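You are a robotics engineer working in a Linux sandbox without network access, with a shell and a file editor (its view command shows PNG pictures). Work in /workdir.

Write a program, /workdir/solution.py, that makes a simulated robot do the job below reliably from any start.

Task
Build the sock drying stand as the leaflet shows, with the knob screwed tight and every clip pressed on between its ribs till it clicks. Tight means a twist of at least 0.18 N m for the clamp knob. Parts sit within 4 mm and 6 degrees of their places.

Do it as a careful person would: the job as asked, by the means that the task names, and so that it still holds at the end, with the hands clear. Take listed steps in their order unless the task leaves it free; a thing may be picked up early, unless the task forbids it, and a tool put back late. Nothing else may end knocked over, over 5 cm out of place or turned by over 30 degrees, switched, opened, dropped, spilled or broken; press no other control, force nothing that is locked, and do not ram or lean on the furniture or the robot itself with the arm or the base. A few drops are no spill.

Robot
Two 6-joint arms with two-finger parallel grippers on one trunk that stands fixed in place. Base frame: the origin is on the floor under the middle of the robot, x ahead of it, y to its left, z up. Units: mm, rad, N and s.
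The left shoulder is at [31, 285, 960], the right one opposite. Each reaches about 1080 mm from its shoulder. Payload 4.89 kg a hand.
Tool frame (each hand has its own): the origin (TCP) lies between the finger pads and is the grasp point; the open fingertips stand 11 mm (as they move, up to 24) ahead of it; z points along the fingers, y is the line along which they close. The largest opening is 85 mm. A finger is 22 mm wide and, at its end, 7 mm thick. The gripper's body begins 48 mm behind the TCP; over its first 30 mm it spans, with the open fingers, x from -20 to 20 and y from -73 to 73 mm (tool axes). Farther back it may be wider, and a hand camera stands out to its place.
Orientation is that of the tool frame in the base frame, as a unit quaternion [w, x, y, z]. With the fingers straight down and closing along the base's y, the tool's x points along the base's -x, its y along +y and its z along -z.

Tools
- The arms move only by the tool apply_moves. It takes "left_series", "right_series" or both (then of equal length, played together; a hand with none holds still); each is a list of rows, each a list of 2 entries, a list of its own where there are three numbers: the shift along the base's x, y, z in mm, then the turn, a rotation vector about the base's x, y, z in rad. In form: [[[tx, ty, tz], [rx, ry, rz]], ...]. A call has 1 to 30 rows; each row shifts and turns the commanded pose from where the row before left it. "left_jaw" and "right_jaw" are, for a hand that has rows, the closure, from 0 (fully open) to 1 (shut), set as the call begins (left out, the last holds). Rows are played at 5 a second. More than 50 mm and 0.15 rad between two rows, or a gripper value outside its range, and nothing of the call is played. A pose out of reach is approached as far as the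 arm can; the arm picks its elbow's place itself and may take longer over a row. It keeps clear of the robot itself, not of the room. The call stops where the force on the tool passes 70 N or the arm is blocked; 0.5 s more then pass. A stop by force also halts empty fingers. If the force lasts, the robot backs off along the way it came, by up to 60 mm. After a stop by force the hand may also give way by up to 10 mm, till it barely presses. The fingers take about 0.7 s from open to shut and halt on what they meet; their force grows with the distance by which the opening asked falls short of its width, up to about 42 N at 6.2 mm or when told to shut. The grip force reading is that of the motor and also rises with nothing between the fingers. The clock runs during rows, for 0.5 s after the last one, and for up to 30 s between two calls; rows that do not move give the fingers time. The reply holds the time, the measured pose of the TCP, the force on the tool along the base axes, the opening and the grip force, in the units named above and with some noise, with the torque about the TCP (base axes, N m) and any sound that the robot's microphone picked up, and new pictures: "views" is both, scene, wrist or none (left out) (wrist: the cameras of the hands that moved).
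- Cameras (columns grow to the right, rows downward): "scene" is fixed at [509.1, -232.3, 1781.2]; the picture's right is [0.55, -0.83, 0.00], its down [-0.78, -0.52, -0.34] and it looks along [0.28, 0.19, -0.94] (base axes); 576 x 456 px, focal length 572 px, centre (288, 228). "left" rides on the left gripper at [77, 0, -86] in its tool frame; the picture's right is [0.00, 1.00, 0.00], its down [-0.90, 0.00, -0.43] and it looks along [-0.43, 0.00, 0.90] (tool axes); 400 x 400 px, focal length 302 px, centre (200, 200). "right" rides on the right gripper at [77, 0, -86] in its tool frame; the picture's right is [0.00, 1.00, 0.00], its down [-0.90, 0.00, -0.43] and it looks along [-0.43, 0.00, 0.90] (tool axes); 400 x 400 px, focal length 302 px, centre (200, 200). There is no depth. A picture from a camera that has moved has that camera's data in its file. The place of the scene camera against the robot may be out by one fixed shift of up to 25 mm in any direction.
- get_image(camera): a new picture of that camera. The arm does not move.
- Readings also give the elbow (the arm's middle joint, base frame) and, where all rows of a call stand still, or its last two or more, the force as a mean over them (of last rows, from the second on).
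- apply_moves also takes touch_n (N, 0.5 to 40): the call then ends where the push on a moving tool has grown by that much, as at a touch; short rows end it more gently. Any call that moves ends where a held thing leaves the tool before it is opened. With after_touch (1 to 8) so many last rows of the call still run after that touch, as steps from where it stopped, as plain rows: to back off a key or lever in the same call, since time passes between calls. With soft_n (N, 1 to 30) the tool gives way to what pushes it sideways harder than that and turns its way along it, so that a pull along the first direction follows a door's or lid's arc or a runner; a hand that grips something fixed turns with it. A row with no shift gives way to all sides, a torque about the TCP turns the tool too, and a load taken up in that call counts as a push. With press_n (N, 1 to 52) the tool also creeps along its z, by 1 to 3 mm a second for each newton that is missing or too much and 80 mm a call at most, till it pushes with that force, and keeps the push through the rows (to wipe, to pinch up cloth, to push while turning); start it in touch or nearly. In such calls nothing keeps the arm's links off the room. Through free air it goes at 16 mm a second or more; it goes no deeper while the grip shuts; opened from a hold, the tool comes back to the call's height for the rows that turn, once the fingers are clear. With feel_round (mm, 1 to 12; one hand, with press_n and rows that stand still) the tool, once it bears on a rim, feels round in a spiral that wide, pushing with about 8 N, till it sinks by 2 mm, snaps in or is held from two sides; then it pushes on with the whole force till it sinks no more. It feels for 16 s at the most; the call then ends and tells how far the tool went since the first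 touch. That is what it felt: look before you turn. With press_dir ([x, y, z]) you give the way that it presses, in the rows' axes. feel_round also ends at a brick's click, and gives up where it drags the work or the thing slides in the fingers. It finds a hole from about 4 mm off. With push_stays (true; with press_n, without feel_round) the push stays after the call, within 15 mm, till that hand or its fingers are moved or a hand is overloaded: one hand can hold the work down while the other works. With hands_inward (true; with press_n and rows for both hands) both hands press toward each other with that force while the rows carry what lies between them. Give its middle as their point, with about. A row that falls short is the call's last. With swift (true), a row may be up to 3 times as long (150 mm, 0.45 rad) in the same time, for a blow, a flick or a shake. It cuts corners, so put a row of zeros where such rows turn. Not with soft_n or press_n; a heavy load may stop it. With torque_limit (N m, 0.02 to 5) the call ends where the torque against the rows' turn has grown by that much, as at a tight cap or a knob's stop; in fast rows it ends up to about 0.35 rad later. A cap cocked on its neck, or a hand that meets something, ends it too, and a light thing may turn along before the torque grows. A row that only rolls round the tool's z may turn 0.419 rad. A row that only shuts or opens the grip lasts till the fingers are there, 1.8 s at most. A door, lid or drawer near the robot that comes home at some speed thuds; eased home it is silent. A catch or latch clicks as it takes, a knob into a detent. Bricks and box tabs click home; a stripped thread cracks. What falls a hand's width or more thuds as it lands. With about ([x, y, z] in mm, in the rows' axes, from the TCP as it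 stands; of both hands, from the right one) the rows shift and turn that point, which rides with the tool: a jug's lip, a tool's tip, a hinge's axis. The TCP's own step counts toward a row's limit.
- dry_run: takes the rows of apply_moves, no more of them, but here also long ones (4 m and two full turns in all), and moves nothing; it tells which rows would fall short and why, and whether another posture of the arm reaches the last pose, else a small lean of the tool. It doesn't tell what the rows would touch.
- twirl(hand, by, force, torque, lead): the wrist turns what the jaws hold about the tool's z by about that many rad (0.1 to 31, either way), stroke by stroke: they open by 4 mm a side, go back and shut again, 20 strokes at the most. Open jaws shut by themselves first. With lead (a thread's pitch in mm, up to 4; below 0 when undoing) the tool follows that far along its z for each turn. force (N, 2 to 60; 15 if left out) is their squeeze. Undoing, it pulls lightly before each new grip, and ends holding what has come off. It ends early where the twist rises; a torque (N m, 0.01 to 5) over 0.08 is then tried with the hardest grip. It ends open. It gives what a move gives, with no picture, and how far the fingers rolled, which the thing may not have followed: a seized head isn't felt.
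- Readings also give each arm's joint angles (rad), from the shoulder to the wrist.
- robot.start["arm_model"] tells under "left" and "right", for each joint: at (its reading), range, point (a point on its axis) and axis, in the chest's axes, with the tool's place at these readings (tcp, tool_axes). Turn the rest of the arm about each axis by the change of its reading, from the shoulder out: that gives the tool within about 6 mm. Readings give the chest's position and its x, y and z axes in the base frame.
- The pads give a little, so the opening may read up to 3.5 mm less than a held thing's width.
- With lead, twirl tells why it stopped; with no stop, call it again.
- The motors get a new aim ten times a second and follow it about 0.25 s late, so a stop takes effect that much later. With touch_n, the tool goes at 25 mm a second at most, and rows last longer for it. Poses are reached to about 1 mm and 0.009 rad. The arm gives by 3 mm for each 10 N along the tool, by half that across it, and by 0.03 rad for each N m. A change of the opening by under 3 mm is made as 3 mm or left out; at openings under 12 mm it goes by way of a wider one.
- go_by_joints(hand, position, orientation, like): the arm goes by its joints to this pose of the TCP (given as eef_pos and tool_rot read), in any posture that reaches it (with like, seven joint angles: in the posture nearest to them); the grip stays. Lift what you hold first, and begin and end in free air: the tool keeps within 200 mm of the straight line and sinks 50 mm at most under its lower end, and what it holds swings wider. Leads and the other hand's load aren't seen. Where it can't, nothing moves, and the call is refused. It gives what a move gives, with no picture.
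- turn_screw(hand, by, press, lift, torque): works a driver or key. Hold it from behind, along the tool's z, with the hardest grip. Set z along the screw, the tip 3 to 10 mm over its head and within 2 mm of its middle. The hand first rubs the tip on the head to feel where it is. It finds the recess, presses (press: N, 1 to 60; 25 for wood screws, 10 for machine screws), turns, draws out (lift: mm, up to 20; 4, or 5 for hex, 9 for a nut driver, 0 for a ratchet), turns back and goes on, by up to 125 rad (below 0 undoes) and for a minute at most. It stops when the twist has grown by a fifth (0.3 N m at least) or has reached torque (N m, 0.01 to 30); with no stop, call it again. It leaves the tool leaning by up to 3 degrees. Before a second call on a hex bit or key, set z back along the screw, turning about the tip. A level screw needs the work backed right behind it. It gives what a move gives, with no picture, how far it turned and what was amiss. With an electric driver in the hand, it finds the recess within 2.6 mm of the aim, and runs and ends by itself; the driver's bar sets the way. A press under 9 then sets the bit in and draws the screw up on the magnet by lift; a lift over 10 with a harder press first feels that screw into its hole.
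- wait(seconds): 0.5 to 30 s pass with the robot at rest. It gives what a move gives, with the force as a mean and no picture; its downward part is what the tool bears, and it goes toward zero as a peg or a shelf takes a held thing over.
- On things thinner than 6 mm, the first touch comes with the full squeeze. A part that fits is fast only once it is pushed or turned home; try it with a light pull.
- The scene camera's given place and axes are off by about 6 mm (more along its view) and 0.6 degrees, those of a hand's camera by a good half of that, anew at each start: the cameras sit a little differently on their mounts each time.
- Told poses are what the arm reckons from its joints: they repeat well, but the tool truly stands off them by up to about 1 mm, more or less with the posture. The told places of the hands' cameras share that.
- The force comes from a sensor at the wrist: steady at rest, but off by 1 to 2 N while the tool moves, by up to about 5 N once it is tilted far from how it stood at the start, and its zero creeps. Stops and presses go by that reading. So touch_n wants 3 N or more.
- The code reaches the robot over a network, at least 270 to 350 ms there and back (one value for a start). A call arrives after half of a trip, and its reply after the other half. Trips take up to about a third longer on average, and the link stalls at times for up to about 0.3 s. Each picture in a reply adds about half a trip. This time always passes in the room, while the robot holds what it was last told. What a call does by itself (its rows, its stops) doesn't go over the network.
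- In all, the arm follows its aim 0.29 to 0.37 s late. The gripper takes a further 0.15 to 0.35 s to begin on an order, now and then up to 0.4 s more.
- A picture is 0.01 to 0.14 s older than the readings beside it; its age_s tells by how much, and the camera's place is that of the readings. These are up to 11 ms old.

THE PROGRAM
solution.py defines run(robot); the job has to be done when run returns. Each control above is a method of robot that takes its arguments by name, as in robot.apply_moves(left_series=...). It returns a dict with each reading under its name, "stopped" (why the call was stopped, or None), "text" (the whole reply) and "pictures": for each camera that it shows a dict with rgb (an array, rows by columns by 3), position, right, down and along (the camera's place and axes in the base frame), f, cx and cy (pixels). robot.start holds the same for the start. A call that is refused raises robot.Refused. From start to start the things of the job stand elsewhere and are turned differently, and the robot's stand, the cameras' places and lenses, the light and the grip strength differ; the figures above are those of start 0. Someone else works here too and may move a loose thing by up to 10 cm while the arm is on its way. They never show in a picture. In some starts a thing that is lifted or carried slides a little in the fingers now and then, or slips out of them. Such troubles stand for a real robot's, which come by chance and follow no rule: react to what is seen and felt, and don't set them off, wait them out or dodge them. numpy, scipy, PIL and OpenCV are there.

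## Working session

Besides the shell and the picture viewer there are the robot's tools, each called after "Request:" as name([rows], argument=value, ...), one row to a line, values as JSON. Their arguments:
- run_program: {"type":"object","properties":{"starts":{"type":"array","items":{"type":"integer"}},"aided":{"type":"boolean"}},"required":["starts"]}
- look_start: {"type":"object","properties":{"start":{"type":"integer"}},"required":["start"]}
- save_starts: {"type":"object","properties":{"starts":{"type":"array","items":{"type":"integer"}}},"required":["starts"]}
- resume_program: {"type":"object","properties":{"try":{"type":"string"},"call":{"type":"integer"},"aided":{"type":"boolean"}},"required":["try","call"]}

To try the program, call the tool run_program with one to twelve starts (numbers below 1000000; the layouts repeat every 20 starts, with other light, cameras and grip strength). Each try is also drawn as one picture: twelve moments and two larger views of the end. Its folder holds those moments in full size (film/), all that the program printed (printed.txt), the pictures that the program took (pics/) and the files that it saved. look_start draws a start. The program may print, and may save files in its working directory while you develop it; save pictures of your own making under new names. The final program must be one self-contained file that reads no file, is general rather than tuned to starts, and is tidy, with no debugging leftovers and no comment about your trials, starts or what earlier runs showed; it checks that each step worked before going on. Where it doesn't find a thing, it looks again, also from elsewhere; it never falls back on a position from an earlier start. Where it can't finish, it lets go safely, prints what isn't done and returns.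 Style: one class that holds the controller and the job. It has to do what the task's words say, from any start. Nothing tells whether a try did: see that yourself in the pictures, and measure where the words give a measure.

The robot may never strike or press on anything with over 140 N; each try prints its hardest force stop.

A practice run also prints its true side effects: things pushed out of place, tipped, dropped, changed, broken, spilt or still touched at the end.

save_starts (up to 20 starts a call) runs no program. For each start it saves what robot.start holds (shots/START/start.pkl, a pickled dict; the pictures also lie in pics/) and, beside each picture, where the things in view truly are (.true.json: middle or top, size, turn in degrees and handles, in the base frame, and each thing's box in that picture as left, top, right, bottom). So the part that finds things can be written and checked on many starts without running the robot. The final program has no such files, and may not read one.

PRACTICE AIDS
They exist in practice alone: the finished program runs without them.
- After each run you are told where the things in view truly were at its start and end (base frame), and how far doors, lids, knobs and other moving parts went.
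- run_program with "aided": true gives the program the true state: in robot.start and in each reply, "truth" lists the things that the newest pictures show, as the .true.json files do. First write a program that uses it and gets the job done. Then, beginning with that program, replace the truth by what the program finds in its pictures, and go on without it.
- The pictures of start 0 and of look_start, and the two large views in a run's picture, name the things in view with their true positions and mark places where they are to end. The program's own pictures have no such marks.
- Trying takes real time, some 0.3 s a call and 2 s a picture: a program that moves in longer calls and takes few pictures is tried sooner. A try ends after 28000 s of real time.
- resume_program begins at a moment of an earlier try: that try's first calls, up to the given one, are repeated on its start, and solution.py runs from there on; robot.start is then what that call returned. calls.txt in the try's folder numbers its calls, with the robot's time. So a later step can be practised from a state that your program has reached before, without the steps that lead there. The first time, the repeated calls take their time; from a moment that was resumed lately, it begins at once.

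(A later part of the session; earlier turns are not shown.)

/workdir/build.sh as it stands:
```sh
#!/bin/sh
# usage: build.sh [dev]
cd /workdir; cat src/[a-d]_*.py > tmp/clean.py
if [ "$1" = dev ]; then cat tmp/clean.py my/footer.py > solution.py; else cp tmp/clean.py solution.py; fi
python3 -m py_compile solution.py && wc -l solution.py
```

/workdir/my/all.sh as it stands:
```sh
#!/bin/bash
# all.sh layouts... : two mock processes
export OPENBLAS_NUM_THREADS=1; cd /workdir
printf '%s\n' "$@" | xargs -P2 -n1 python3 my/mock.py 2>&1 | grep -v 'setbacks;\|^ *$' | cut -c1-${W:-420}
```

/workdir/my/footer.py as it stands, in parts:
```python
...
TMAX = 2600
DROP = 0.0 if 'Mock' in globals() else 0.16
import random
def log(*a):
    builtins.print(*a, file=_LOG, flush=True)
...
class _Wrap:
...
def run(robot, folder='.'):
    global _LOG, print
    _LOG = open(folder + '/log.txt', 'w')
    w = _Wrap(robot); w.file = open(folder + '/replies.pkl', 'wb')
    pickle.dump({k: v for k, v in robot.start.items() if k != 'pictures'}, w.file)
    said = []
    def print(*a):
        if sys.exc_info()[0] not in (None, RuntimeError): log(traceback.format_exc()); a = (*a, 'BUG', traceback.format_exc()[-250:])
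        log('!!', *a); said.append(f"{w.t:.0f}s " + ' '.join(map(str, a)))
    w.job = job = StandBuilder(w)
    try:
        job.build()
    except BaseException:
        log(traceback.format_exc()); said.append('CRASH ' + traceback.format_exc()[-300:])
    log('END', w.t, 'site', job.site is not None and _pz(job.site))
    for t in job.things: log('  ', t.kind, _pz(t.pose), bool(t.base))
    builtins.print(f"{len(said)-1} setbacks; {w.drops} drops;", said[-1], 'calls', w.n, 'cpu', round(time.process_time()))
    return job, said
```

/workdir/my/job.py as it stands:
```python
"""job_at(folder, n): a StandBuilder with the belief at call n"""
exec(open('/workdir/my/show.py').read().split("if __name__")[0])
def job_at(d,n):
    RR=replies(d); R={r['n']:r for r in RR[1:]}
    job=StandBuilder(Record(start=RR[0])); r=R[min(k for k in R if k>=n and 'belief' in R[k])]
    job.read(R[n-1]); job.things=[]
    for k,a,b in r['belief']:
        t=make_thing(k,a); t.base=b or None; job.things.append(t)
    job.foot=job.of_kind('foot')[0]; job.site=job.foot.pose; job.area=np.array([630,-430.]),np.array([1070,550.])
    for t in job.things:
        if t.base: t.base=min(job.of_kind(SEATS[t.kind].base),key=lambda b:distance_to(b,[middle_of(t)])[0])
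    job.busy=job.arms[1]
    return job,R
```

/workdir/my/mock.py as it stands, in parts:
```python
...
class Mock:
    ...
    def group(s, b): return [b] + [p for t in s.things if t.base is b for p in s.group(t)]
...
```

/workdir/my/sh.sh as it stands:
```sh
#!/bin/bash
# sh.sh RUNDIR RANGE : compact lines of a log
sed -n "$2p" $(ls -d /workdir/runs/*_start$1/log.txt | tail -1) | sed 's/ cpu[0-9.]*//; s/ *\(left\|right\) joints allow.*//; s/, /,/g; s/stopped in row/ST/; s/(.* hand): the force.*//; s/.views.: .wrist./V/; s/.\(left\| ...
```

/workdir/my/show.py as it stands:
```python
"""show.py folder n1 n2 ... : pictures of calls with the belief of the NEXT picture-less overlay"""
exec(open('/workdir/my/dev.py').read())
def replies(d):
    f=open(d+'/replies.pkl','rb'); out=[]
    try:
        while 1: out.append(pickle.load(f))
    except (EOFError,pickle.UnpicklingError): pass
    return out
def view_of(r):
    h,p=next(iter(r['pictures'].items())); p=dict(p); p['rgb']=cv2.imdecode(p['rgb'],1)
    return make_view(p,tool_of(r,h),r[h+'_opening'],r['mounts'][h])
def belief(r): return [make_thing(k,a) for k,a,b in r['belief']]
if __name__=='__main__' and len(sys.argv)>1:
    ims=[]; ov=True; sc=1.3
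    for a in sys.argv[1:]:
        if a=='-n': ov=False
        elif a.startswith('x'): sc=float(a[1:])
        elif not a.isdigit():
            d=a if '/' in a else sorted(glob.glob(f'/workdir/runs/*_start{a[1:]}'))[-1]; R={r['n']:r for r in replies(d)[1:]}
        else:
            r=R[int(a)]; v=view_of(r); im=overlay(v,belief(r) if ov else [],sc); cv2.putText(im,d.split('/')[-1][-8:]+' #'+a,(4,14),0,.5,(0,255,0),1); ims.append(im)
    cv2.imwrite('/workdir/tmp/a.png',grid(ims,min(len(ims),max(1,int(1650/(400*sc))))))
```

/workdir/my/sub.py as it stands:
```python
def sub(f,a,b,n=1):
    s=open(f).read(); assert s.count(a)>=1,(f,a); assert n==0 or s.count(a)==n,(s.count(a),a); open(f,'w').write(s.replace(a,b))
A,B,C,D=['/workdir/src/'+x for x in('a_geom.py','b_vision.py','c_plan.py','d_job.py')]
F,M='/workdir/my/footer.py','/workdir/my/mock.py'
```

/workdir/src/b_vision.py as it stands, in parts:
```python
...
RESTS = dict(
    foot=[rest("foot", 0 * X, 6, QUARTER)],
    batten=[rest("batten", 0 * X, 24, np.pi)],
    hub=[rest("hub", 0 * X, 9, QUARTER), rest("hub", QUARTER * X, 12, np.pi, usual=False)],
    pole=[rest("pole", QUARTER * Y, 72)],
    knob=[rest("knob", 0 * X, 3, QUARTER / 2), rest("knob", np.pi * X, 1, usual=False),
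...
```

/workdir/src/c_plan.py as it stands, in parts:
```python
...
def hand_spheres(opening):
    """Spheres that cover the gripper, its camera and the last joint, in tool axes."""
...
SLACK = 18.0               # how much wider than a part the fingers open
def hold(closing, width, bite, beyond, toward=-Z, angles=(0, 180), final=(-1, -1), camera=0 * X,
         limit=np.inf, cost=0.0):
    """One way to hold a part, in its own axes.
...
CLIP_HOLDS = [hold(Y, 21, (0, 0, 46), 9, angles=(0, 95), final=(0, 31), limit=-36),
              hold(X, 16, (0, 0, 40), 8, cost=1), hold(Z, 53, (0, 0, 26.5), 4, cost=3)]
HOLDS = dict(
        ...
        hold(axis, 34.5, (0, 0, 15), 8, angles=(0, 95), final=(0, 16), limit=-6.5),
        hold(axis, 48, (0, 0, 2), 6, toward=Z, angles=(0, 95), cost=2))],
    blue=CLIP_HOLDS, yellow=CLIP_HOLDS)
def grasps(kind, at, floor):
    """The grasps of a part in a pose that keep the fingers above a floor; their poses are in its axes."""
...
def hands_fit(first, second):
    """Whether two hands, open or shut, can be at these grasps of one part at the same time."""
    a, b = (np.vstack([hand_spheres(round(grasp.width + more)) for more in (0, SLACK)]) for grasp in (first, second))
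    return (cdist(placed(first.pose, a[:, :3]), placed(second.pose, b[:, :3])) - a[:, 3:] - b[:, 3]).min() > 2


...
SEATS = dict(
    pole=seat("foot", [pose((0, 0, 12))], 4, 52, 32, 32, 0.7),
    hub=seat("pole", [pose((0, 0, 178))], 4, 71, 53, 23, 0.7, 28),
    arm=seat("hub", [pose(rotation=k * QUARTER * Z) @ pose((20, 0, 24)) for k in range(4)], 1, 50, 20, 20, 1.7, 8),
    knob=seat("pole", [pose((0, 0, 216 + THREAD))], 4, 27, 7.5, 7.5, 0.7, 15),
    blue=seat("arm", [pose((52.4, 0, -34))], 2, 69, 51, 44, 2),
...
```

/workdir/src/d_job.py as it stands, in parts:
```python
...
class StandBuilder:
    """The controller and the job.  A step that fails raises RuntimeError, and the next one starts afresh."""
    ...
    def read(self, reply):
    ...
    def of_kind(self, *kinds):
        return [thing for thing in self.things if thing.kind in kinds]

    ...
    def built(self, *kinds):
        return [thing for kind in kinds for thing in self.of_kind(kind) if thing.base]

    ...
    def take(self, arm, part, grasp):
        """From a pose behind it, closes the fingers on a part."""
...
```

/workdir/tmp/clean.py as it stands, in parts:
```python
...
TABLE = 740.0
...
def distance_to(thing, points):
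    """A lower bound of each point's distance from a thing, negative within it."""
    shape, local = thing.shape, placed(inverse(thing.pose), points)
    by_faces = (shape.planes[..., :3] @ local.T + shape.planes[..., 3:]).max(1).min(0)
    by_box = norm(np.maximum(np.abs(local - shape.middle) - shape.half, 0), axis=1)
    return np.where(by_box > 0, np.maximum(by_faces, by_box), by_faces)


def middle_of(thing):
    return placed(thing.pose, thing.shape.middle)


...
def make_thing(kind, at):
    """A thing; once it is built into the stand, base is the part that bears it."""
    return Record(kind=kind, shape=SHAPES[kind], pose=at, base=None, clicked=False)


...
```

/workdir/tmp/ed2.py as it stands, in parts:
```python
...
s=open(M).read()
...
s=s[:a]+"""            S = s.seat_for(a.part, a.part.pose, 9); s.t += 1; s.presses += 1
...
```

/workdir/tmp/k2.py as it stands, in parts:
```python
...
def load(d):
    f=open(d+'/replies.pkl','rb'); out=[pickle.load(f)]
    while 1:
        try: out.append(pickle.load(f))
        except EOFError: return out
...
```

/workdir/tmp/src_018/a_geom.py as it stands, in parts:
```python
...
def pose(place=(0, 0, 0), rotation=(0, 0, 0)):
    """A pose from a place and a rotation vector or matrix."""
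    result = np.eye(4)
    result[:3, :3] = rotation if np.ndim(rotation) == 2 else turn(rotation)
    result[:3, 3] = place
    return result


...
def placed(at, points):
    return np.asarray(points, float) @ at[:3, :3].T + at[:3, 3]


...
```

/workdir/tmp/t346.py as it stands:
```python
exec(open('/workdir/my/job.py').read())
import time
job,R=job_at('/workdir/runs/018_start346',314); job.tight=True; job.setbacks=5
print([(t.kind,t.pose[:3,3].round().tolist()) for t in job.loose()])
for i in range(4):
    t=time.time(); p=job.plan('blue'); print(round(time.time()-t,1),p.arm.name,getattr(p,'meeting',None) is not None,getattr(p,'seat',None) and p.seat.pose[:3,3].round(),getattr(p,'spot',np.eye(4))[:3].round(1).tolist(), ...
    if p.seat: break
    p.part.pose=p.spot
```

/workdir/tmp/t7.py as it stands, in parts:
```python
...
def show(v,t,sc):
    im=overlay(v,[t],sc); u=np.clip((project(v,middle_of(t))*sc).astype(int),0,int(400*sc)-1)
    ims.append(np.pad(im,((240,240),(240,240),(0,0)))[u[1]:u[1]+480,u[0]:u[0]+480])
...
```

```bash
cd /workdir && export OPENBLAS_NUM_THREADS=1; grep -n "def fingertip" -A 42 src/a_geom.py | cut -c1-150; grep -n "def hand_spheres" -B1 -A 22 src/c_plan.py; cat >> tmp/t346.py <<'E'
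for ma in (0,SLACK):
  for mb in (0,SLACK):
    a,b=hand_spheres(round(p.grasp.width+ma)),hand_spheres(round(p.take.width+mb))
    print(ma,mb,(cdist(placed(p.grasp.pose,a[:,:3]),placed(p.take.pose,b[:,:3]))-a[:,3:]-b[:,3]).min())
print(p.grasp.pose.round(2),p.take.pose.round(2),p.take.width)
E
python tmp/t346.py | tail -n 13; python my/show.py x1.3 -n s346 318 319 335; 
```

```text
199:def fingertip(opening):
200-    """How far the fingertips stand ahead of the TCP."""
201-    return np.sqrt(57.1 ** 2 - (opening / 2 - 4.9) ** 2) - 32.5
202-
203-
204-@functools.lru_cache(maxsize=None)
205-def gripper_shape(opening):
206-    """The fingers as they hide things from the hand's own camera."""
207-    inner, tip = opening / 2, fingertip(opening)
208-    outlines = ((11, [(inner, tip), (inner + 7.5, tip), (inner + 7.5, tip - 37.5), (inner, tip - 37.5)]),
209-                (9, [(inner + 7, tip - 2), (inner + 16, tip - 12), (inner + 18, tip - 37), (inner + 7, tip - 37)]),
210-                (15, [(inner + 1, tip - 36), (inner + 18, tip - 28), (inner + 33, tip - 50), (inner + 1, tip - 52)]),
211-                (21, [(inner + 1, tip - 42), (inner + 33, tip - 46), (74, -78), (60, -100), (5, -100), (5, -85)]))
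212-    return make_shape([("dark", slab(half, [(side * y, z) for y, z in outline]))
213-                       for half, outline in outlines for side in (1, -1)])
71-@functools.lru_cache(maxsize=None)
72:def hand_spheres(opening):
73-    """Spheres that cover the gripper, its camera and the last joint, in tool axes."""
74-    inner, tip = opening / 2, fingertip(opening)
75-    half = ([(x, inner + 3.75, tip - z, 3.75) for x in (-7, 0, 7) for z in (3.75, 12, 22, 32)]
76-            + [(x, inner + 10, tip - z, 8) for x in (-4, 4) for z in (16, 28)]
77-            + [(0, inner + 19, tip - 44, 17), (0, 25, -68, 23), (0, 53, -68, 24), (0, 38, -95, 32)])
78-    return np.array(half + [(x, -y, z, radius) for x, y, z, radius in half]
79-                    + [(0, 0, -70, 23), (66, 0, -100, 33), (86, 0, -103, 33)]
80-                    + [(*centre, 14) for centre in drum(38, (-89,), 12)]
81-                    + [(0, 0, -z, 49) for z in (105, 140, 175, 210, 245, 275)])
82-
83-
84-@functools.lru_cache(maxsize=None)
85-def part_points(kind):
86-    """Points all along a part's edges."""
87-    edges = SHAPES[kind].edges
88-    points = np.vstack([np.linspace(a, b, 2 + int(norm(b - a) / 10)) for a, b in zip(edges.a, edges.b)])
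89-    return points[np.unique(np.round(points / 7) + 0.0, axis=0, return_index=True)[1]]
90-
91-
92-def body(arm, joints, opening, load=None):
93-    """For each row of joint angles, the spheres of the whole arm and of a load (kind, pose in the tool).
94-
[('yellow', [919.0, -308.0, 740.0]), ('yellow', [925.0, -237.0, 748.0]), ('yellow', [935.0, -160.0, 740.0]), ('yellow', [1041.0, -356.0, 740.0]), ('blue', [959.0, 304.0, 771.0])]
0.2 left True [644. -43. 920.] [[1.0, 0.0, 0.0, 0.0], [0.0, 1.0, 0.0, 0.0], [0.0, 0.0, 1.0, 0.0]] [ 0.46  0.19 -0.87]
0 0 2.5343525193142966
0 18.0 7.797998363315147
18.0 0 8.094336279259416
18.0 18.0 13.870511780419001
[[ 0.    1.    0.    0.  ]
 [-0.8   0.   -0.6   9.95]
 [-0.6   0.    0.8  26.81]
 [ 0.    0.    0.    1.  ]] [[-0.87  0.   -0.5   7.66]
 [ 0.    1.    0.    0.  ]
 [ 0.5   0.   -0.87 62.57]
 [ 0.    0.    0.    1.  ]] 21
```

View /workdir/tmp/a.png

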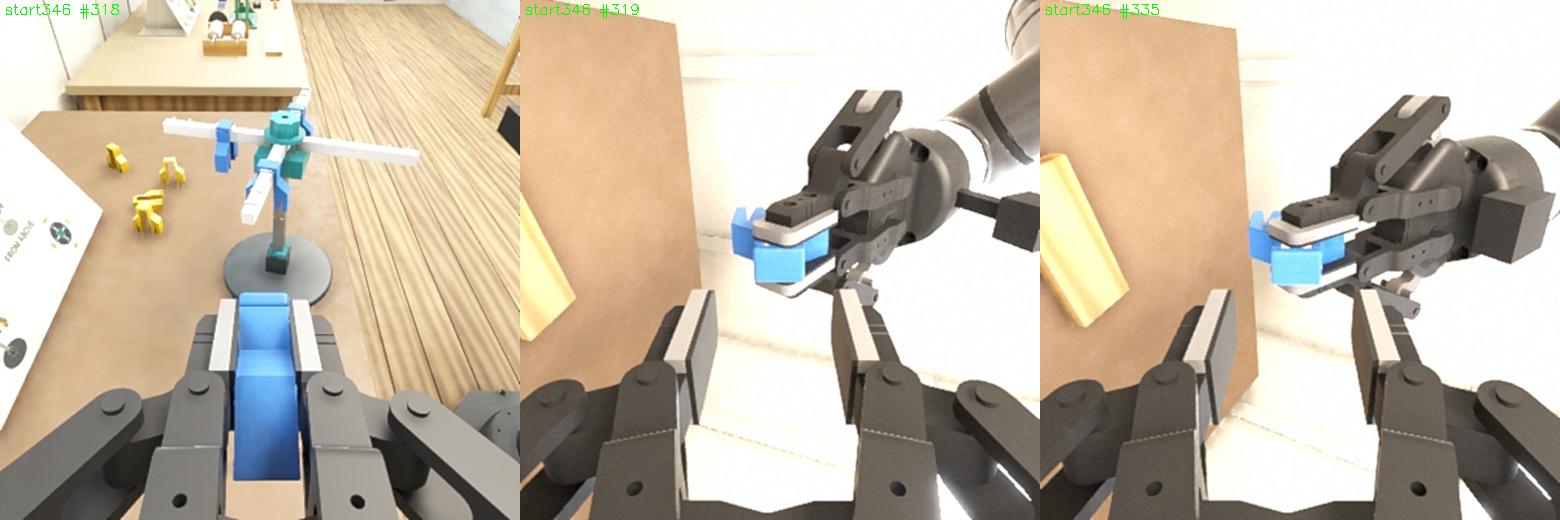

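```bash
cd /workdir && export OPENBLAS_NUM_THREADS=1; python - <<'E'
exec(open('/workdir/my/sub.py').read())
sub(C,'''    a, b = (np.vstack([hand_spheres(round(grasp.width + more)) for more in (0, SLACK)]) for grasp in (first, second))
    return (cdist(placed(first.pose, a[:, :3]), placed(second.pose, b[:, :3])) - a[:, 3:] - b[:, 3]).min() > 2
''','''    def gap(slack):
        a, b = (hand_spheres(round(grasp.width + slack)) for grasp in (first, second))
        return (cdist(placed(first.pose, a[:, :3]), placed(second.pose, b[:, :3])) - a[:, 3:] - b[:, 3]).min()

    return gap(SLACK) > 2 and gap(0) > 6
''')
E
head -n 8 tmp/t346.py > tmp/t346b.py; python tmp/t346b.py | tail -n 4; cat > tmp/hf.py <<'E'
exec(open('/workdir/my/show.py').read().split("if __name__")[0])
def gap(f,s,slack):
    a,b=(hand_spheres(round(g.width+slack)) for g in (f,s)); return (cdist(placed(f.pose,a[:,:3]),placed(s.pose,b[:,:3]))-a[:,3:]-b[:,3]).min()
for kind in ('arm','pole','hub','knob','blue'):
    takes=[g for g in grasps(kind,np.eye(4),-np.inf) if g.final]
    for i,way in enumerate(RESTS[kind]):
        G=list(grasps(kind,way.poses[0],TABLE)); P=np.array([(gap(g,t,SLACK),gap(g,t,0)) for g in G for t in takes]).reshape(-1,2)
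        print(kind,i,len(P),(P[:,0]>2).sum(),((P[:,0]>2)&(P[:,1]>2)).sum(),((P[:,0]>2)&(P[:,1]>6)).sum())
E
python tmp/hf.py
```

```text
[('yellow', [919.0, -308.0, 740.0]), ('yellow', [925.0, -237.0, 748.0]), ('yellow', [935.0, -160.0, 740.0]), ('yellow', [1041.0, -356.0, 740.0]), ('blue', [959.0, 304.0, 771.0])]
arm 0 280 139 139 139
arm 1 280 139 139 139
arm 2 270 39 39 39
arm 3 200 200 200 194
pole 0 1296 466 406 346
hub 0 720 0 0 0
hub 1 360 100 100 100
knob 0 1728 0 0 0
knob 1 1728 1728 1408 432
knob 2 432 278 214 72
blue 0 360 0 0 0
blue 1 280 102 0 0
blue 2 180 180 48 0
blue 3 360 130 8 0
blue 4 180 138 8 0Traceback (most recent call last):
  File "/workdir/tmp/t346b.py", line 6, in <module>
    t=time.time(); p=job.plan('blue'); print(round(time.time()-t,1),p.arm.name,getattr(p,'meeting',None) is not None,getattr(p,'seat',None) and p.seat.pose[:3,3].round(),getattr(p,'spot',np.eye(4))[:3].round(1).tolist(), (p.part.pose@p.grasp.pose)[:3,2].round(2))
                                                                                                                                                                                                                                          ^^^^^^^
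AttributeError: 'types.SimpleNamespace' object has no attribute 'grasp'
```

```bash
cd /workdir && export OPENBLAS_NUM_THREADS=1; sed -n 150,185p src/a_geom.py | cut -c1-160; python - <<'E'
exec(open('/workdir/my/sub.py').read())
sub(C,'''              hold(X, 16, (0, 0, 40), 8, cost=1), hold(Z, 53, (0, 0, 26.5), 4, cost=3)]''',
'''              hold(X, 16, (0, 0, 40), 8, cost=1), hold(X, 16, (0, 0, 16), 8, cost=2), hold(Z, 53, (0, 0, 26.5), 4, cost=3)]''')
E
python tmp/hf.py | grep blue; python tmp/t346.py | tail -n 13
```

```text
def clip_shape(colour):
    leg = ([(6.5, 34), (10.5, 34), (10.5, 48), (6.5, 48)],
           [(8.5, 0), (13.4, 0), (15.8, 23), (15.8, 29.76), (10.5, 34), (6.5, 34), (6.5, 30)],
           [(18.3, 0), (23, 0), (23, 24), (15.8, 29.76), (15.8, 23)])
    return make_shape([(colour, box((-8, 8), (-10.5, 10.5), (48, 53)))]
                      + [(colour, slab(8, [(side * y, z) for y, z in outline]))
                         for outline in leg for side in (1, -1)])


SHAPES = dict(
    foot=make_shape([("grey", np.vstack([drum(85, (0, 8.6), 64), drum(81, (DISC_TOP,), 64)])),
                     ("grey", square(16, (DISC_TOP, 44)))],
                    [("grey", rectangle(0, 0, 8.5, 8.5, 44), Z)]),
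    pole=make_shape([("mirror", square(8, (0, 201))), ("steel", drum(4, (201, 231), 8)),
                     ("white", box((-8.1, -7.9), (-8, 8), (0, 201))),
                     ("teal", square(13, (32, 38))), ("teal", square(13, (172, 178)))]),
    hub=make_shape([("teal", square(29, (0, 24)))],
                   [("teal", rectangle(*hole, z), facing) for z, facing in ((24, Z), (0, -Z))
                    for hole in ((0, 0, 8.5, 8.5), (20, 0, 4.5, 5.5), (-20, 0, 4.5, 5.5),
                                 (0, 20, 5.5, 4.5), (0, -20, 5.5, 4.5))]),
    arm=make_shape([("white", box((-6, 130), (-6, 6), (0, 14))),
                    ("white", np.vstack([box((-4, 4), (-5, 5), (0, -16)), box((-2.5, 2.5), (-3.5, 3.5), (-20,))]))]
                   + [("white", box((x - 1, x + 1), (-6, 6), (14, 17))) for x in (41.7, 62.2, 98, 118.3)]),
    knob=make_shape([("teal", drum(24.2, (0, 4), 24)), ("teal", drum(16.3, (4, 22), 24))]
                    + [("teal", box((-18, 18), (-1.8, 1.8), (4, 22)) @ turn(k * QUARTER / 2 * Z)) for k in range(4)],
                    [("teal", drum(4.25, (z,), 8), facing) for z, facing in ((22, Z), (0, -Z))]),
    blue=clip_shape("blue"),
    yellow=clip_shape("yellow"),
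    batten=make_shape([("tan", box((-35, 35), (-90, 90), (0, BATTEN_TOP)))]),
    leaflet=make_shape([("white", np.vstack([box((0, 200), (-210, 210), (0,)), box((100,), (-210, 210), (266,))]))]),
    wall=make_shape([("white", box((-300, 1500), (0, 200), (TABLE, 1800)))]))


def make_thing(kind, at):
    """A thing; once it is built into the stand, base is the part that bears it."""
    return Record(kind=kind, shape=SHAPES[kind], pose=at, base=None, clicked=False)
blue 0 540 0 0 0
blue 1 280 102 0 0
blue 2 360 360 228 180
blue 3 540 240 118 110
blue 4 360 286 156 138
[('yellow', [919.0, -308.0, 740.0]), ('yellow', [925.0, -237.0, 748.0]), ('yellow', [935.0, -160.0, 740.0]), ('yellow', [1041.0, -356.0, 740.0]), ('blue', [959.0, 304.0, 771.0])]
0.1 left True [644. -43. 920.] [[1.0, 0.0, 0.0, 0.0], [0.0, 1.0, 0.0, 0.0], [0.0, 0.0, 1.0, 0.0]] [ 0.46  0.19 -0.87]
0 0 13.530344999642764
0 18.0 20.490368710320617
18.0 0 17.541500819476106
18.0 18.0 23.455933684469446
[[ 0.    1.    0.    0.  ]
 [-0.8   0.   -0.6   9.94]
 [-0.6   0.    0.8   2.81]
 [ 0.    0.    0.    1.  ]] [[-1.    0.    0.    0.  ]
 [ 0.    1.    0.    0.  ]
 [ 0.    0.   -1.   61.32]
 [ 0.    0.    0.    1.  ]] 21
```

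```bash
cd /workdir && python - <<'E'
exec(open('/workdir/my/sub.py').read())
sub(C,"hold(axis, 48, (0, 0, 2), 6, toward=Z","hold(axis, 46.5, (0, 0, 2), 6, toward=Z")
sub(F,"DROP = 0.0 if 'Mock' in globals() else 0.16","DROP = 0.0 if 'Mock' in globals() else 0.0\nRESUME = None")
sub(F,'''    w.job = job = StandBuilder(w)
''','''    w.job = job = StandBuilder(w)
    if RESUME and 'Mock' not in globals():
        f = open(f'/workdir/runs/{RESUME[0]}/replies.pkl', 'rb'); pickle.load(f)
        while (r := pickle.load(f))['n'] < RESUME[1] or 'belief' not in r: pass
        for k, a, b in r['belief']:
            t = make_thing(k, a); t.base = b or None; job.things.append(t)
        for t in job.things:
            if t.base: t.base = min(job.of_kind(SEATS[t.kind].base), key=lambda b: distance_to(b, [middle_of(t)])[0])
        job.foot = job.of_kind('foot')[0]; job.site = job.foot.pose.copy(); job.area = np.array([630, -430.]), np.array([1070, 550.])
        job.squared, job.tight = True, bool(job.built('knob'))
        for a in job.arms: a.mount = r['mounts'][a.name]
''')
E
sed -n 304,322p runs/018_start348/log.txt | grep "#" | cut -c1-70; grep -n " 55[0-9]\.\| 56[0-9]\." runs/018_start348/calls.txt | cut -c1-100; grep "#313 \|#314 " runs/018_start346/log.txt | cut -c1-60; grep -n " 106[0-9]\." runs/018_start346/calls.txt | cut -c1-100
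```

```text
    #156 t541.7 cpu0.1 r n11 {'views': 'wrist', 'right_jaw': 0.0} p[80
    #157 t548.4 cpu0.3 r n26 {'views': 'wrist', 'right_jaw': 0.0} p[85
    #158 t554.2 cpu0.6 r n20 {'views': 'wrist', 'right_jaw': 0.0} p[82
    #159 t558.7 cpu0.2 r n15 {'views': 'wrist', 'right_jaw': 0.0} p[74
    #160 t564.1 cpu2.0 r n11 {'views': 'wrist', 'right_jaw': 0.22} p[8
    #161 t568.2 cpu0.1 r n14 {'touch_n': 4.5} p[861.0, -305.2, 778.4] 
    #162 t570.6 cpu0.0 r n1 {'right_jaw': 1.0} p[861.1, -305.2, 778.5]
162:162 554.2 s apply_moves
163:163 558.7 s apply_moves
164:164 564.1 s apply_moves
165:165 568.2 s apply_moves
    #313 t1062.2 cpu0.3 l n10 {'views': 'wrist', 'left_jaw':
    #314 t1066.5 cpu0.4 l n14 {'views': 'wrist', 'left_jaw':
323:323 1062.2 s apply_moves
324:324 1066.5 s apply_moves
```

```bash
cd /workdir && sed -i "s/^RESUME = .*/RESUME = ('018_start348', 160)/; s/^TMAX = .*/TMAX = 800/" my/footer.py && ./build.sh dev
```

```text
2109 solution.py
```

Request:
resume_program(try="018_start348", call=163, aided=true)

```text
start 348: the program ran to its end; ended at 801 s after 82 calls; force stops 0; side effects: none; picture: runs/019_start348/film.png
truly, at the start (base frame, mm): stand foot middle [906.0, -99.0, 762.0], turned -89.0 degrees; square pole middle [675.0, 276.0, 753.0], turned 77.0 degrees; arm hub middle [710.0, -150.0, 752.0], turned -79.0 degrees; stand arm middle [851.0, 47.0, 746.0], turned 164.0 degrees; stand arm middle [1005.0, 227.0, 746.0], turned -60.0 degrees; stand arm middle [862.0, 257.0, 762.0], turned -110.0 degrees; stand arm middle [839.0, 420.0, 746.0], turned -60.0 degrees; clamp knob middle [680.0, -434.0, 751.0], turned -54.0 degrees; blue sock clip middle [813.0, -244.0, 766.0], turned -79.0 degrees; blue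 sock clip middle [763.0, -296.0, 766.0], turned -83.0 degrees; blue sock clip middle [821.0, -380.0, 766.0], turned -81.0 degrees; blue sock clip middle [949.0, -339.0, 766.0], turned -110.0 degrees; yellow sock clip middle [963.0, -238.0, 766.0], turned -87.0 degrees; yellow sock clip middle [905.0, -290.0, 766.0], turned -76.0 degrees; yellow sock clip middle [1043.0, -367.0, 766.0], turned -93.0 degrees; yellow sock clip middle [907.0, -479.0, 766.0], turned -77.0 degrees
truly, at the end (base frame, mm): stand foot middle [714.0, -63.0, 762.0], turned -103.0 degrees; square pole middle [714.0, -63.0, 868.0], turned 166.0 degrees; arm hub middle [714.0, -63.0, 942.0], turned -15.0 degrees; stand arm middle [735.0, 17.0, 952.0], turned 75.0 degrees; stand arm middle [634.0, -42.0, 952.0], turned 166.0 degrees; stand arm middle [693.0, -142.0, 952.0], turned -104.0 degrees; stand arm middle [793.0, -83.0, 953.0], turned -14.0 degrees; clamp knob middle [714.0, -62.0, 979.0], turned 112.0 degrees; blue sock clip middle [696.0, -133.0, 947.0], turned -104.0 degrees; blue sock clip middle [763.0, -296.0, 766.0], turned -83.0 degrees; blue sock clip middle [826.0, -412.0, 748.0], turned -82.0 degrees; blue sock clip middle [732.0, 7.0, 947.0], turned -104.0 degrees; yellow sock clip middle [963.0, -238.0, 766.0], turned -87.0 degrees; yellow sock clip middle [905.0, -290.0, 766.0], turned -76.0 degrees; yellow sock clip middle [1043.0, -367.0, 766.0], turned -93.0 degrees; yellow sock clip middle [907.0, -479.0, 766.0], turned -77.0 degrees
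0 setbacks; 0 drops; CRASH ^^^^^^^^^^^^^^^^^^^^^^^^^^^^^^^^^^^^^^^^^^^^^^^^^^
  File "solution.py", line 2019, in call
    if s.t > TMAX or os.path.exists('/workdir/STOP'): raise KeyboardInterrupt('dev stop')
                                                      ^^^^^^^^^^^^^^^^^^^^^^^^^^^^^^^^^^^
KeyboardInterrupt: dev stop
 calls 82 cpu 6
```

```bash
cd /workdir && sed -i "s/^RESUME = .*/RESUME = ('018_start346', 314)/; s/^TMAX = .*/TMAX = 1500/" my/footer.py && ./build.sh dev
```

```text
2109 solution.py
```

Request:
resume_program(try="018_start346", call=323, aided=true)

```text
start 346: the program ran to its end; ended at 1352 s after 87 calls; force stops 0; side effects: none; picture: runs/020_start346/film.png
truly, at the start (base frame, mm): stand foot middle [742.0, 38.0, 762.0], turned -24.0 degrees; square pole middle [700.0, 381.0, 753.0], turned 90.0 degrees; arm hub middle [936.0, -94.0, 752.0], turned -163.0 degrees; stand arm middle [647.0, 335.0, 746.0], turned -96.0 degrees; stand arm middle [917.0, 277.0, 746.0], turned -93.0 degrees; stand arm middle [855.0, 390.0, 762.0], turned -77.0 degrees; stand arm middle [899.0, 400.0, 762.0], turned -77.0 degrees; clamp knob middle [756.0, -268.0, 751.0], turned -71.0 degrees; blue sock clip middle [781.0, -164.0, 766.0], turned -89.0 degrees; blue sock clip middle [855.0, -220.0, 766.0], turned -96.0 degrees; blue sock clip middle [842.0, -283.0, 748.0], turned 150.0 degrees; blue sock clip middle [805.0, -402.0, 748.0], turned 49.0 degrees; yellow sock clip middle [935.0, -160.0, 766.0], turned -99.0 degrees; yellow sock clip middle [950.0, -234.0, 748.0], turned -161.0 degrees; yellow sock clip middle [918.0, -309.0, 766.0], turned -86.0 degrees; yellow sock clip middle [1040.0, -358.0, 766.0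], turned -125.0 degrees
truly, at the end (base frame, mm): stand foot middle [715.0, -62.0, 762.0], turned -13.0 degrees; square pole middle [715.0, -63.0, 867.0], turned -13.0 degrees; arm hub middle [715.0, -63.0, 942.0], turned 167.0 degrees; stand arm middle [794.0, -81.0, 952.0], turned -13.0 degrees; stand arm middle [734.0, 17.0, 952.0], turned 76.0 degrees; stand arm middle [695.0, -142.0, 952.0], turned -104.0 degrees; stand arm middle [635.0, -42.0, 952.0], turned 166.0 degrees; clamp knob middle [715.0, -62.0, 979.0], turned -116.0 degrees; blue sock clip middle [732.0, 7.0, 946.0], turned -103.0 degrees; blue sock clip middle [697.0, -132.0, 946.0], turned 75.0 degrees; blue sock clip middle [645.0, -45.0, 946.0], turned -14.0 degrees; blue sock clip middle [785.0, -79.0, 947.0], turned -13.0 degrees; yellow sock clip middle [745.0, 62.0, 946.0], turned -103.0 degrees; yellow sock clip middle [840.0, -92.0, 947.0], turned 167.0 degrees; yellow sock clip middle [684.0, -187.0, 946.0], turned -104.0 degrees; yellow sock clip middle [591.0, -31.0, 946.0], turned -14.0 degrees
2 setbacks; 0 drops; 1352s The stand is built. calls 87 cpu 16
```

```bash
cd /workdir; my/sh.sh 346 1,75 150 | grep -v "refit \(pole\|hub\|arm\)\|found_seated\|{V,j0.0}\|^search\|second_look" | cut -c1-150 | head -n 48; grep -n Setback runs/020_start346/log.txt
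```

```text
carry_out plan(blue@[959.0,304.0,771.0] up[0.0,0.9,-0.4] left w16 dir[0.24,0.1,-0.97] cost3.0 HANDOVER@[810.0,224.0,1058.0] seat@[644.0,-43.0,920.0])
    #1 t1066.2 l n13 {V,j0.6} p[955.1,300.9,838.1] F[1.1,0.1,-0.4] Tz0.0 o33.9 g0.0
  refit blue@[957.0,303.0,771.0] -> fit(n170 s0.85 w0.83) err[0.9,2.0,0.2] yaw113/114.0 tilt113/113
take left blue@[957.0,303.0,771.0] .
    #2 t1070.2 l n14 {T} p[967.0,307.4,780.9] F[0.2,-0.5,0.2] Tz0.02 o33.9 g0.1
    #3 t1071.7 l n1 {j1.0} p[967.0,307.3,780.9] F[0.1,-0.6,0.4] Tz0.03 o16.1 g20.0
hand_over left plan(blue@[957.0,303.0,771.0] up[0.0,0.9,-0.4] left w16 dir[0.24,0.1,-0.97] cost3.0 HANDOVER@[810.0,224.0,1058.0] seat@[644.0,-43.0,920
    #4 t1078.8 l n30 {} p[830.5,232.0,999.1] F[0.0,0.0,1.1] Tz0.0 o16.1 g19.9
    #5 t1081.7 l n10 {V} p[809.4,224.9,1073.2] F[0.9,0.1,1.6] Tz-0.09 o16.1 g19.8
  see_held blue@[810.0,226.0,1057.0] -> None err[1.2,1.0,-0.4] yaw-0/-1.0 tilt63/64
    #6 t1086.5 r n18 {V,j0.54} p[809.7,128.1,1106.2] F[0.5,-1.3,-2.0] Tz0.1 o38.8 g0.0
  refit blue@[809.0,226.0,1057.0] -> fit(n103 s0.82 w0.70) err[-0.0,1.2,-0.0] yaw-1/-1.0 tilt63/64
take right blue@[809.0,226.0,1057.0] .
    #7 t1090.1 r n12 {T} p[808.4,170.7,1084.3] F[0.8,-1.3,-1.5] Tz0.14 o38.8 g0.0
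    #8 t1091.9 r n1 {j1.0} p[808.3,170.5,1084.3] F[1.1,-1.4,-0.6] Tz0.34 o21.3 g19.7
    #9 t1093.5 l n1 {j0.6} p[809.3,224.3,1072.8] F[0.6,0.1,1.6] Tz-0.05 o33.9 g0.1
    #10 t1095.4 l n5 {V} p[809.7,267.6,1094.4] F[0.4,0.2,1.5] Tz-0.02 o34.3 g0.0
    #11 t1099.6 l n15 {} p[519.9,450.2,1049.9] F[0.3,0.2,0.4] Tz-0.01 o33.9 g0.1
seat_part right . None
    #12 t1102.8 r n11 {V} p[643.4,-43.7,1050.3] F[0.1,-0.7,-0.9] Tz-0.01 o21.3 g19.5
  see_held blue@[644.0,-43.0,989.0] -> None err[0.3,0.5,-0.4] yaw-14/-14.0 tilt0/1
    #13 t1105.0 r n3 {} p[645.0,-43.3,1039.1] F[-0.2,-0.8,-0.6] Tz0.0 o21.3 g19.8
    #14 t1106.7 r n4 {T} p[645.1,-44.4,1028.1] F[0.6,-0.3,-0.6] Tz-0.01 o21.3 g19.5
    #15 t1112.0 r n22 {T} p[644.5,-42.7,981.2] F[-0.4,-0.8,1.0] Tz-0.01 o21.3 g20.2 ST 22 
  push_home blue@[645.0,-42.0,920.0] -> True err[1.5,1.6,-69.5] yaw-15/-14.0 tilt0/1
    #16 t1113.9 r n5 {'press_n': 20,'press_dir': [0,0,-1]} p[644.0,-42.2,978.8] F[-6.4,-0.2,19.3] Tz-0.01 o21.3 g19.9
  click_on blue@[645.0,-42.0,918.0] arm@[696.0,-57.0,954.0] -> True err[1.2,2.1,-71.9] yaw-15/-14.0 tilt0/1
    #17 t1116.3 r n1 {j0.54} p[644.4,-41.9,979.4] F[0.2,-1.0,-1.0] Tz0.0 o39.5 g0.1
    #18 t1118.3 r n5 {V} p[644.4,-42.9,1016.0] F[0.0,-0.8,-0.8] Tz-0.03 o39.5 g0.0
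carry_out plan(yellow@[919.0,-308.0,740.0] up[0.0,-0.0,1.0] right w21 dir[0.0,0.0,-1.0] cost1.3 seat@[682.0,-186.0,920.0])
    #19 t1123.1 r n15 {V,j0.54} p[918.3,-307.6,849.5] F[0.4,-0.7,-0.4] Tz-0.01 o39.5 g0.1
  refit yellow@[918.0,-307.0,740.0] -> fit(n126 s0.95 w0.92) err[0.3,2.1,0.5] yaw94/-86.0 tilt0/0
take right yellow@[918.0,-307.0,740.0] .
    #20 t1126.6 r n12 {T} p[918.2,-307.6,801.7] F[-0.1,-0.8,-0.3] Tz0.0 o39.5 g0.0
    #21 t1128.4 r n1 {j1.0} p[918.2,-307.5,801.8] F[0.2,-0.7,-0.5] Tz0.0 o21.3 g19.5
seat_part right . [918.6,-307.7,873.3] hd95.0 up[0.0,0.0,-1.0]
    #22 t1132.0 r n13 {V} p[681.3,-187.0,1049.9] F[-0.2,-0.8,-0.8] Tz0.0 o21.3 g19.9
  see_held yellow@[681.0,-186.0,989.0] -> None err[0.2,1.5,0.0] yaw75/-105.0 tilt1/0
    #23 t1134.1 r n3 {} p[682.1,-183.7,1040.4] F[0.3,-0.7,-0.7] Tz0.01 o21.3 g20.1
    #24 t1135.8 r n4 {T} p[682.1,-182.3,1028.4] F[0.2,-1.2,-0.7] Tz0.01 o21.3 g19.8
    #25 t1141.2 r n22 {T} p[682.3,-184.4,981.9] F[-0.1,-2.1,1.2] Tz0.01 o21.3 g19.2 ST 22 
  push_home yellow@[683.0,-184.0,921.0] -> True err[1.6,3.8,-68.0] yaw75/-105.0 tilt0/0
    #26 t1143.1 r n5 {'press_n': 20,'press_dir': [0,0,-1]} p[683.0,-186.8,976.9] F[-3.4,-10.8,17.9] Tz0.1 o21.3 g19.6
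  click_on yellow@[684.0,-187.0,916.0] arm@[710.0,-78.0,954.0] -> True err[2.4,1.4,-73.0] yaw75/-105.0 tilt1/0
    #27 t1145.5 r n1 {j0.54} p[682.7,-187.3,978.6] F[0.0,-0.5,-0.6] Tz-0.01 o39.5 g0.0
    #28 t1147.4 r n5 {V} p[682.3,-183.2,1014.4] F[-0.2,-0.6,-1.1] Tz-0.01 o39.5 g0.1
carry_out plan(yellow@[935.0,-160.0,740.0] up[-0.0,0.0,1.0] right w21 dir[0.04,0.26,-0.97] cost0.5 seat@[746.0,63.0,921.0])
    #29 t1151.0 r n10 {V,j0.54} p[932.8,-175.6,848.8] F[0.7,-0.7,-1.1] Tz0.05 o39.5 g0.1
108:!! Setback: the yellow slipped out of the hand.
124:!! Setback: the yellow slipped out of the hand.
```

```bash
cd /workdir && python - <<'E'
import re,glob,collections,numpy as np
S=collections.defaultdict(lambda:[0,0]); per=collections.Counter(); tot=collections.Counter()
for f in sorted(glob.glob('runs/0[12][0-9]_*/log.txt')):
    key=None; forced=False; run=f[5:17].replace('start','')
    for l in open(f):
        m=re.match(r'carry_out plan\((\w+)@.*? up\[(.*?)\] (\w+) w([\d.]+) dir\[(.*?)\]',l)
        if m:
            up=np.array(eval('['+m.group(2)+']')); d=eval('['+m.group(5)+']')
            k=m.group(1); k='clip' if k in('blue','yellow') else k
            key=(k,'up' if up[2]>.8 else 'lying',m.group(4),'steep' if d[2]<-.8 else 'tilted'); forced=False; took=False
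        if key and (l.startswith('seat_part') or l.startswith('set_down') or l.startswith('hand_over')) and not took: took=True; S[key][0]+=1; tot[run]+=1
        if '** dropped' in l: forced=True
        if 'slipped out' in l and key and not forced: S[key][1]+=1; per[run]+=1
for k,v in sorted(S.items()):
    if v[0]>4 or v[1]: print(k,v,round(v[1]/max(v[0],1),2))
print(sorted(per.items(),key=lambda x:-x[1])[:14],len(tot),len(per))
E
sed -n '96,126p' runs/020_start346/log.txt | grep -v "refit \(pole\|hub\|arm\)" | sed 's/ cpu[0-9.]*//; s/ *\(left\|right\) joints allow[^|]*//; s/, /,/g' | cut -c1-170 | grep -v "'right_jaw': 0.0"
```

```text
('arm', 'lying', '12', 'steep') [5, 0] 0.0
('arm', 'lying', '14', 'steep') [155, 13] 0.08
('arm', 'lying', '8', 'tilted') [10, 0] 0.0
('arm', 'up', '12', 'steep') [67, 2] 0.03
('clip', 'lying', '16', 'steep') [7, 0] 0.0
('clip', 'lying', '21', 'steep') [69, 1] 0.01
('clip', 'lying', '21', 'tilted') [85, 8] 0.09
('clip', 'lying', '53', 'steep') [32, 2] 0.06
('clip', 'lying', '53', 'tilted') [6, 1] 0.17
('clip', 'up', '16', 'steep') [16, 0] 0.0
('clip', 'up', '21', 'steep') [257, 5] 0.02
('hub', 'up', '58', 'steep') [70, 1] 0.01
('knob', 'up', '34.5', 'steep') [49, 0] 0.0
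('pole', 'lying', '16', 'steep') [21, 0] 0.0
('pole', 'lying', '16', 'tilted') [54, 1] 0.02
[('018_350', 5), ('018_346', 4), ('016_305', 3), ('017_325', 3), ('016_311', 2), ('017_323', 2), ('017_327', 2), ('020_346', 2), ('010_103', 1), ('010_109', 1), ('010_110', 1), ('010_117', 1), ('016_301', 1), ('016_304', 1)] 50 19
carry_out plan(yellow@[1041.0,-356.0,740.0] up[0.0,0.0,1.0] right w21 dir[0.29,0.41,-0.87] cost3.0 seat@[590.0,-31.0,920.0])
    #39 t1181.1 r n16 {'views': 'wrist','right_jaw': 0.54} p[1022.6,-381.8,844.3] F[1.2,-0.2,-1.2] Tz0.1 o39.5 g0.1
  refit yellow@[1041.0,-356.0,740.0] -> fit(n81 s0.97 w0.94) err[0.7,2.4,0.5] yaw55/-125.0 tilt0/0
take right yellow@[1041.0,-356.0,740.0] .
    #40 t1184.6 r n12 {'touch_n': 4.5} p[1036.3,-361.9,801.9] F[1.3,-0.5,-0.4] Tz0.11 o39.5 g0.0
    #41 t1186.2 r n1 {'right_jaw': 1.0} p[1036.3,-362.1,802.0] F[0.9,-0.4,-0.3] Tz0.06 o21.3 g19.9
seat_part right . [1036.4,-362.1,874.6] hd-125.0 up[0.5,-0.0,-0.87]
    #42 t1190.2 r n27 {'views': 'wrist'} p[834.8,-232.4,1110.3] F[1.4,-0.1,-0.7] Tz0.1 o0.0 g16.0 stopped in row 15 (right hand): the held thing left the tool; the comman
!! Setback: the yellow slipped out of the hand.
search 
  found_seated yellow@[836.0,-232.0,1048.0] -> False err[151.7,-41.7,128.1] yaw89/-104.0 tilt7/0
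  second_look yellow@[910.0,-479.0,748.0] -> [910.2,-478.9,748.0] hd131.9 up[-1.0,-0.0,0.0] err[0.5,1.8,-0.0] yaw78/135.0 tilt90/90
  restore yellow@[910.0,-479.0,748.0] -> None err[0.5,1.8,-0.0] yaw78/135.0 tilt90/90
carry_out plan(yellow@[910.0,-479.0,748.0] up[-1.0,-0.0,0.0] right w21 dir[0.33,-0.37,-0.87] cost3.3 SETDOWN@[775.0,-400.0,740.0] hd90.0 up[0.0,0.0,1.0])
    #46 t1204.0 r n13 {'views': 'wrist','right_jaw': 0.54} p[847.8,-408.5,830.8] F[-1.1,-2.0,-1.2] Tz0.15 o39.2 g0.1
  refit yellow@[910.0,-480.0,748.0] -> fit(n140 s0.88 w0.70) err[0.1,0.7,0.0] yaw124/135.0 tilt90/90
take right yellow@[910.0,-480.0,748.0] .
    #47 t1208.6 r n17 {'touch_n': 4.5} p[871.1,-437.6,768.6] F[-1.8,-1.8,-1.0] Tz0.16 o39.2 g0.1
    #48 t1210.1 r n1 {'right_jaw': 1.0} p[871.1,-437.5,768.7] F[-1.3,-1.8,-0.6] Tz0.15 o21.3 g19.8
set_down right [775.0,-400.0,740.0] hd90.0 up[0.0,0.0,1.0] [871.7,-435.9,841.1] hd-48.1 up[-0.5,0.0,-0.87]
    #49 t1213.1 r n25 {'views': 'wrist'} p[849.0,-436.1,910.2] F[-1.8,-1.6,-0.8] Tz0.13 o0.0 g13.9 stopped in row 6 (right hand): the held thing left the tool; the comman
!! Setback: the yellow slipped out of the hand.
search 
  found_seated yellow@[887.0,-479.0,889.0] -> False err[-3.2,-21.1,141.5] yaw51/142.0 tilt90/90
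```

```bash
cd /workdir && sed -i "s/^RESUME = .*/RESUME = None/; s/^TMAX = .*/TMAX = 2600/" my/footer.py && ./build.sh dev && cp -r src tmp/src_020 && P=0.08 W=160 my/all.sh 0:11 1:12 2:13 3:14 4:15 5:16 6:17 7:18 9:19 12:20 14:21 17:22 2>&1 | tail -n 26 | cut -c1-170
```

```text
2109 solution.py
== 1:12: built 15/15 screw 37.9 stops 19 presses 8 sim 712s wall 33s 214s slid 
== 2:13: built 15/15 screw 37.9 stops 32 presses 10 sim 790s wall 32s 588s slid; 648s slid 
== 0:11: built 15/15 screw 37.9 stops 23 presses 11 sim 1153s wall 72s 505s HIT arm-pole; 642s DROP arm 
      69s the foot sits askew in the hand. 382s the fingers did not get the arm. 406s the fingers did not get the arm. 427s the fingers did not get the arm. 445
== 3:14: built 15/15 screw 37.9 stops 20 presses 9 sim 769s wall 36s 62s slip pole; 245s slip arm; 640s slid; 690s moved yellow 
      62s the pole slipped out of the hand. 245s the arm slipped out of the hand. 696s the yellow is not where it was.
== 4:15: built 15/15 screw 37.9 stops 21 presses 36 sim 1080s wall 44s 299s moved arm; 406s slip knob; 599s slip blue 
      303s the arm is not where it was. 406s the knob slipped out of the hand. 599s the blue slipped out of the hand.
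== 5:16: built 15/15 screw 37.9 stops 32 presses 35 sim 870s wall 30s 51s moved pole; 111s moved hub 
      55s the pole is not where it was. 113s the hub is not where it was.
== 6:17: built 15/15 screw 37.9 stops 24 presses 32 sim 1041s wall 42s 100s moved hub; 188s DROP arm; 359s slid; 570s slip blue; 936s slip yellow 
      102s the hub is not where it was. 190s the arm did not stay in its seat. 570s the blue slipped out of the hand. 936s the yellow slipped out of the hand.
== 7:18: built 15/15 screw 37.9 stops 42 presses 37 sim 902s wall 32s 842s slid 
== 12:20: built 15/15 screw 37.9 stops 52 presses 20 sim 983s wall 46s 726s slid 
== 9:19: built 15/15 screw 37.9 stops 20 presses 32 sim 1114s wall 55s 83s moved yellow; 410s moved arm; 452s slip arm; 735s slid; 848s moved yellow; 862s moved
      84s the yellow is not where it was. 174s the foot sits askew in the hand. 412s the arm is not where it was. 452s the arm slipped out of the hand. 852s the
== 14:21: built 15/15 screw 37.9 stops 39 presses 35 sim 907s wall 39s  
== 17:22: built 15/15 screw 37.9 stops 37 presses 15 sim 1171s wall 65s 54s slid; 147s slip blue; 165s moved blue; 178s moved blue; 384s moved arm; 480s slip ar
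      147s the blue slipped out of the hand. 169s the blue is not where it was. 182s the blue is not where it was. 388s the arm is not where it was. 452s the ar
```

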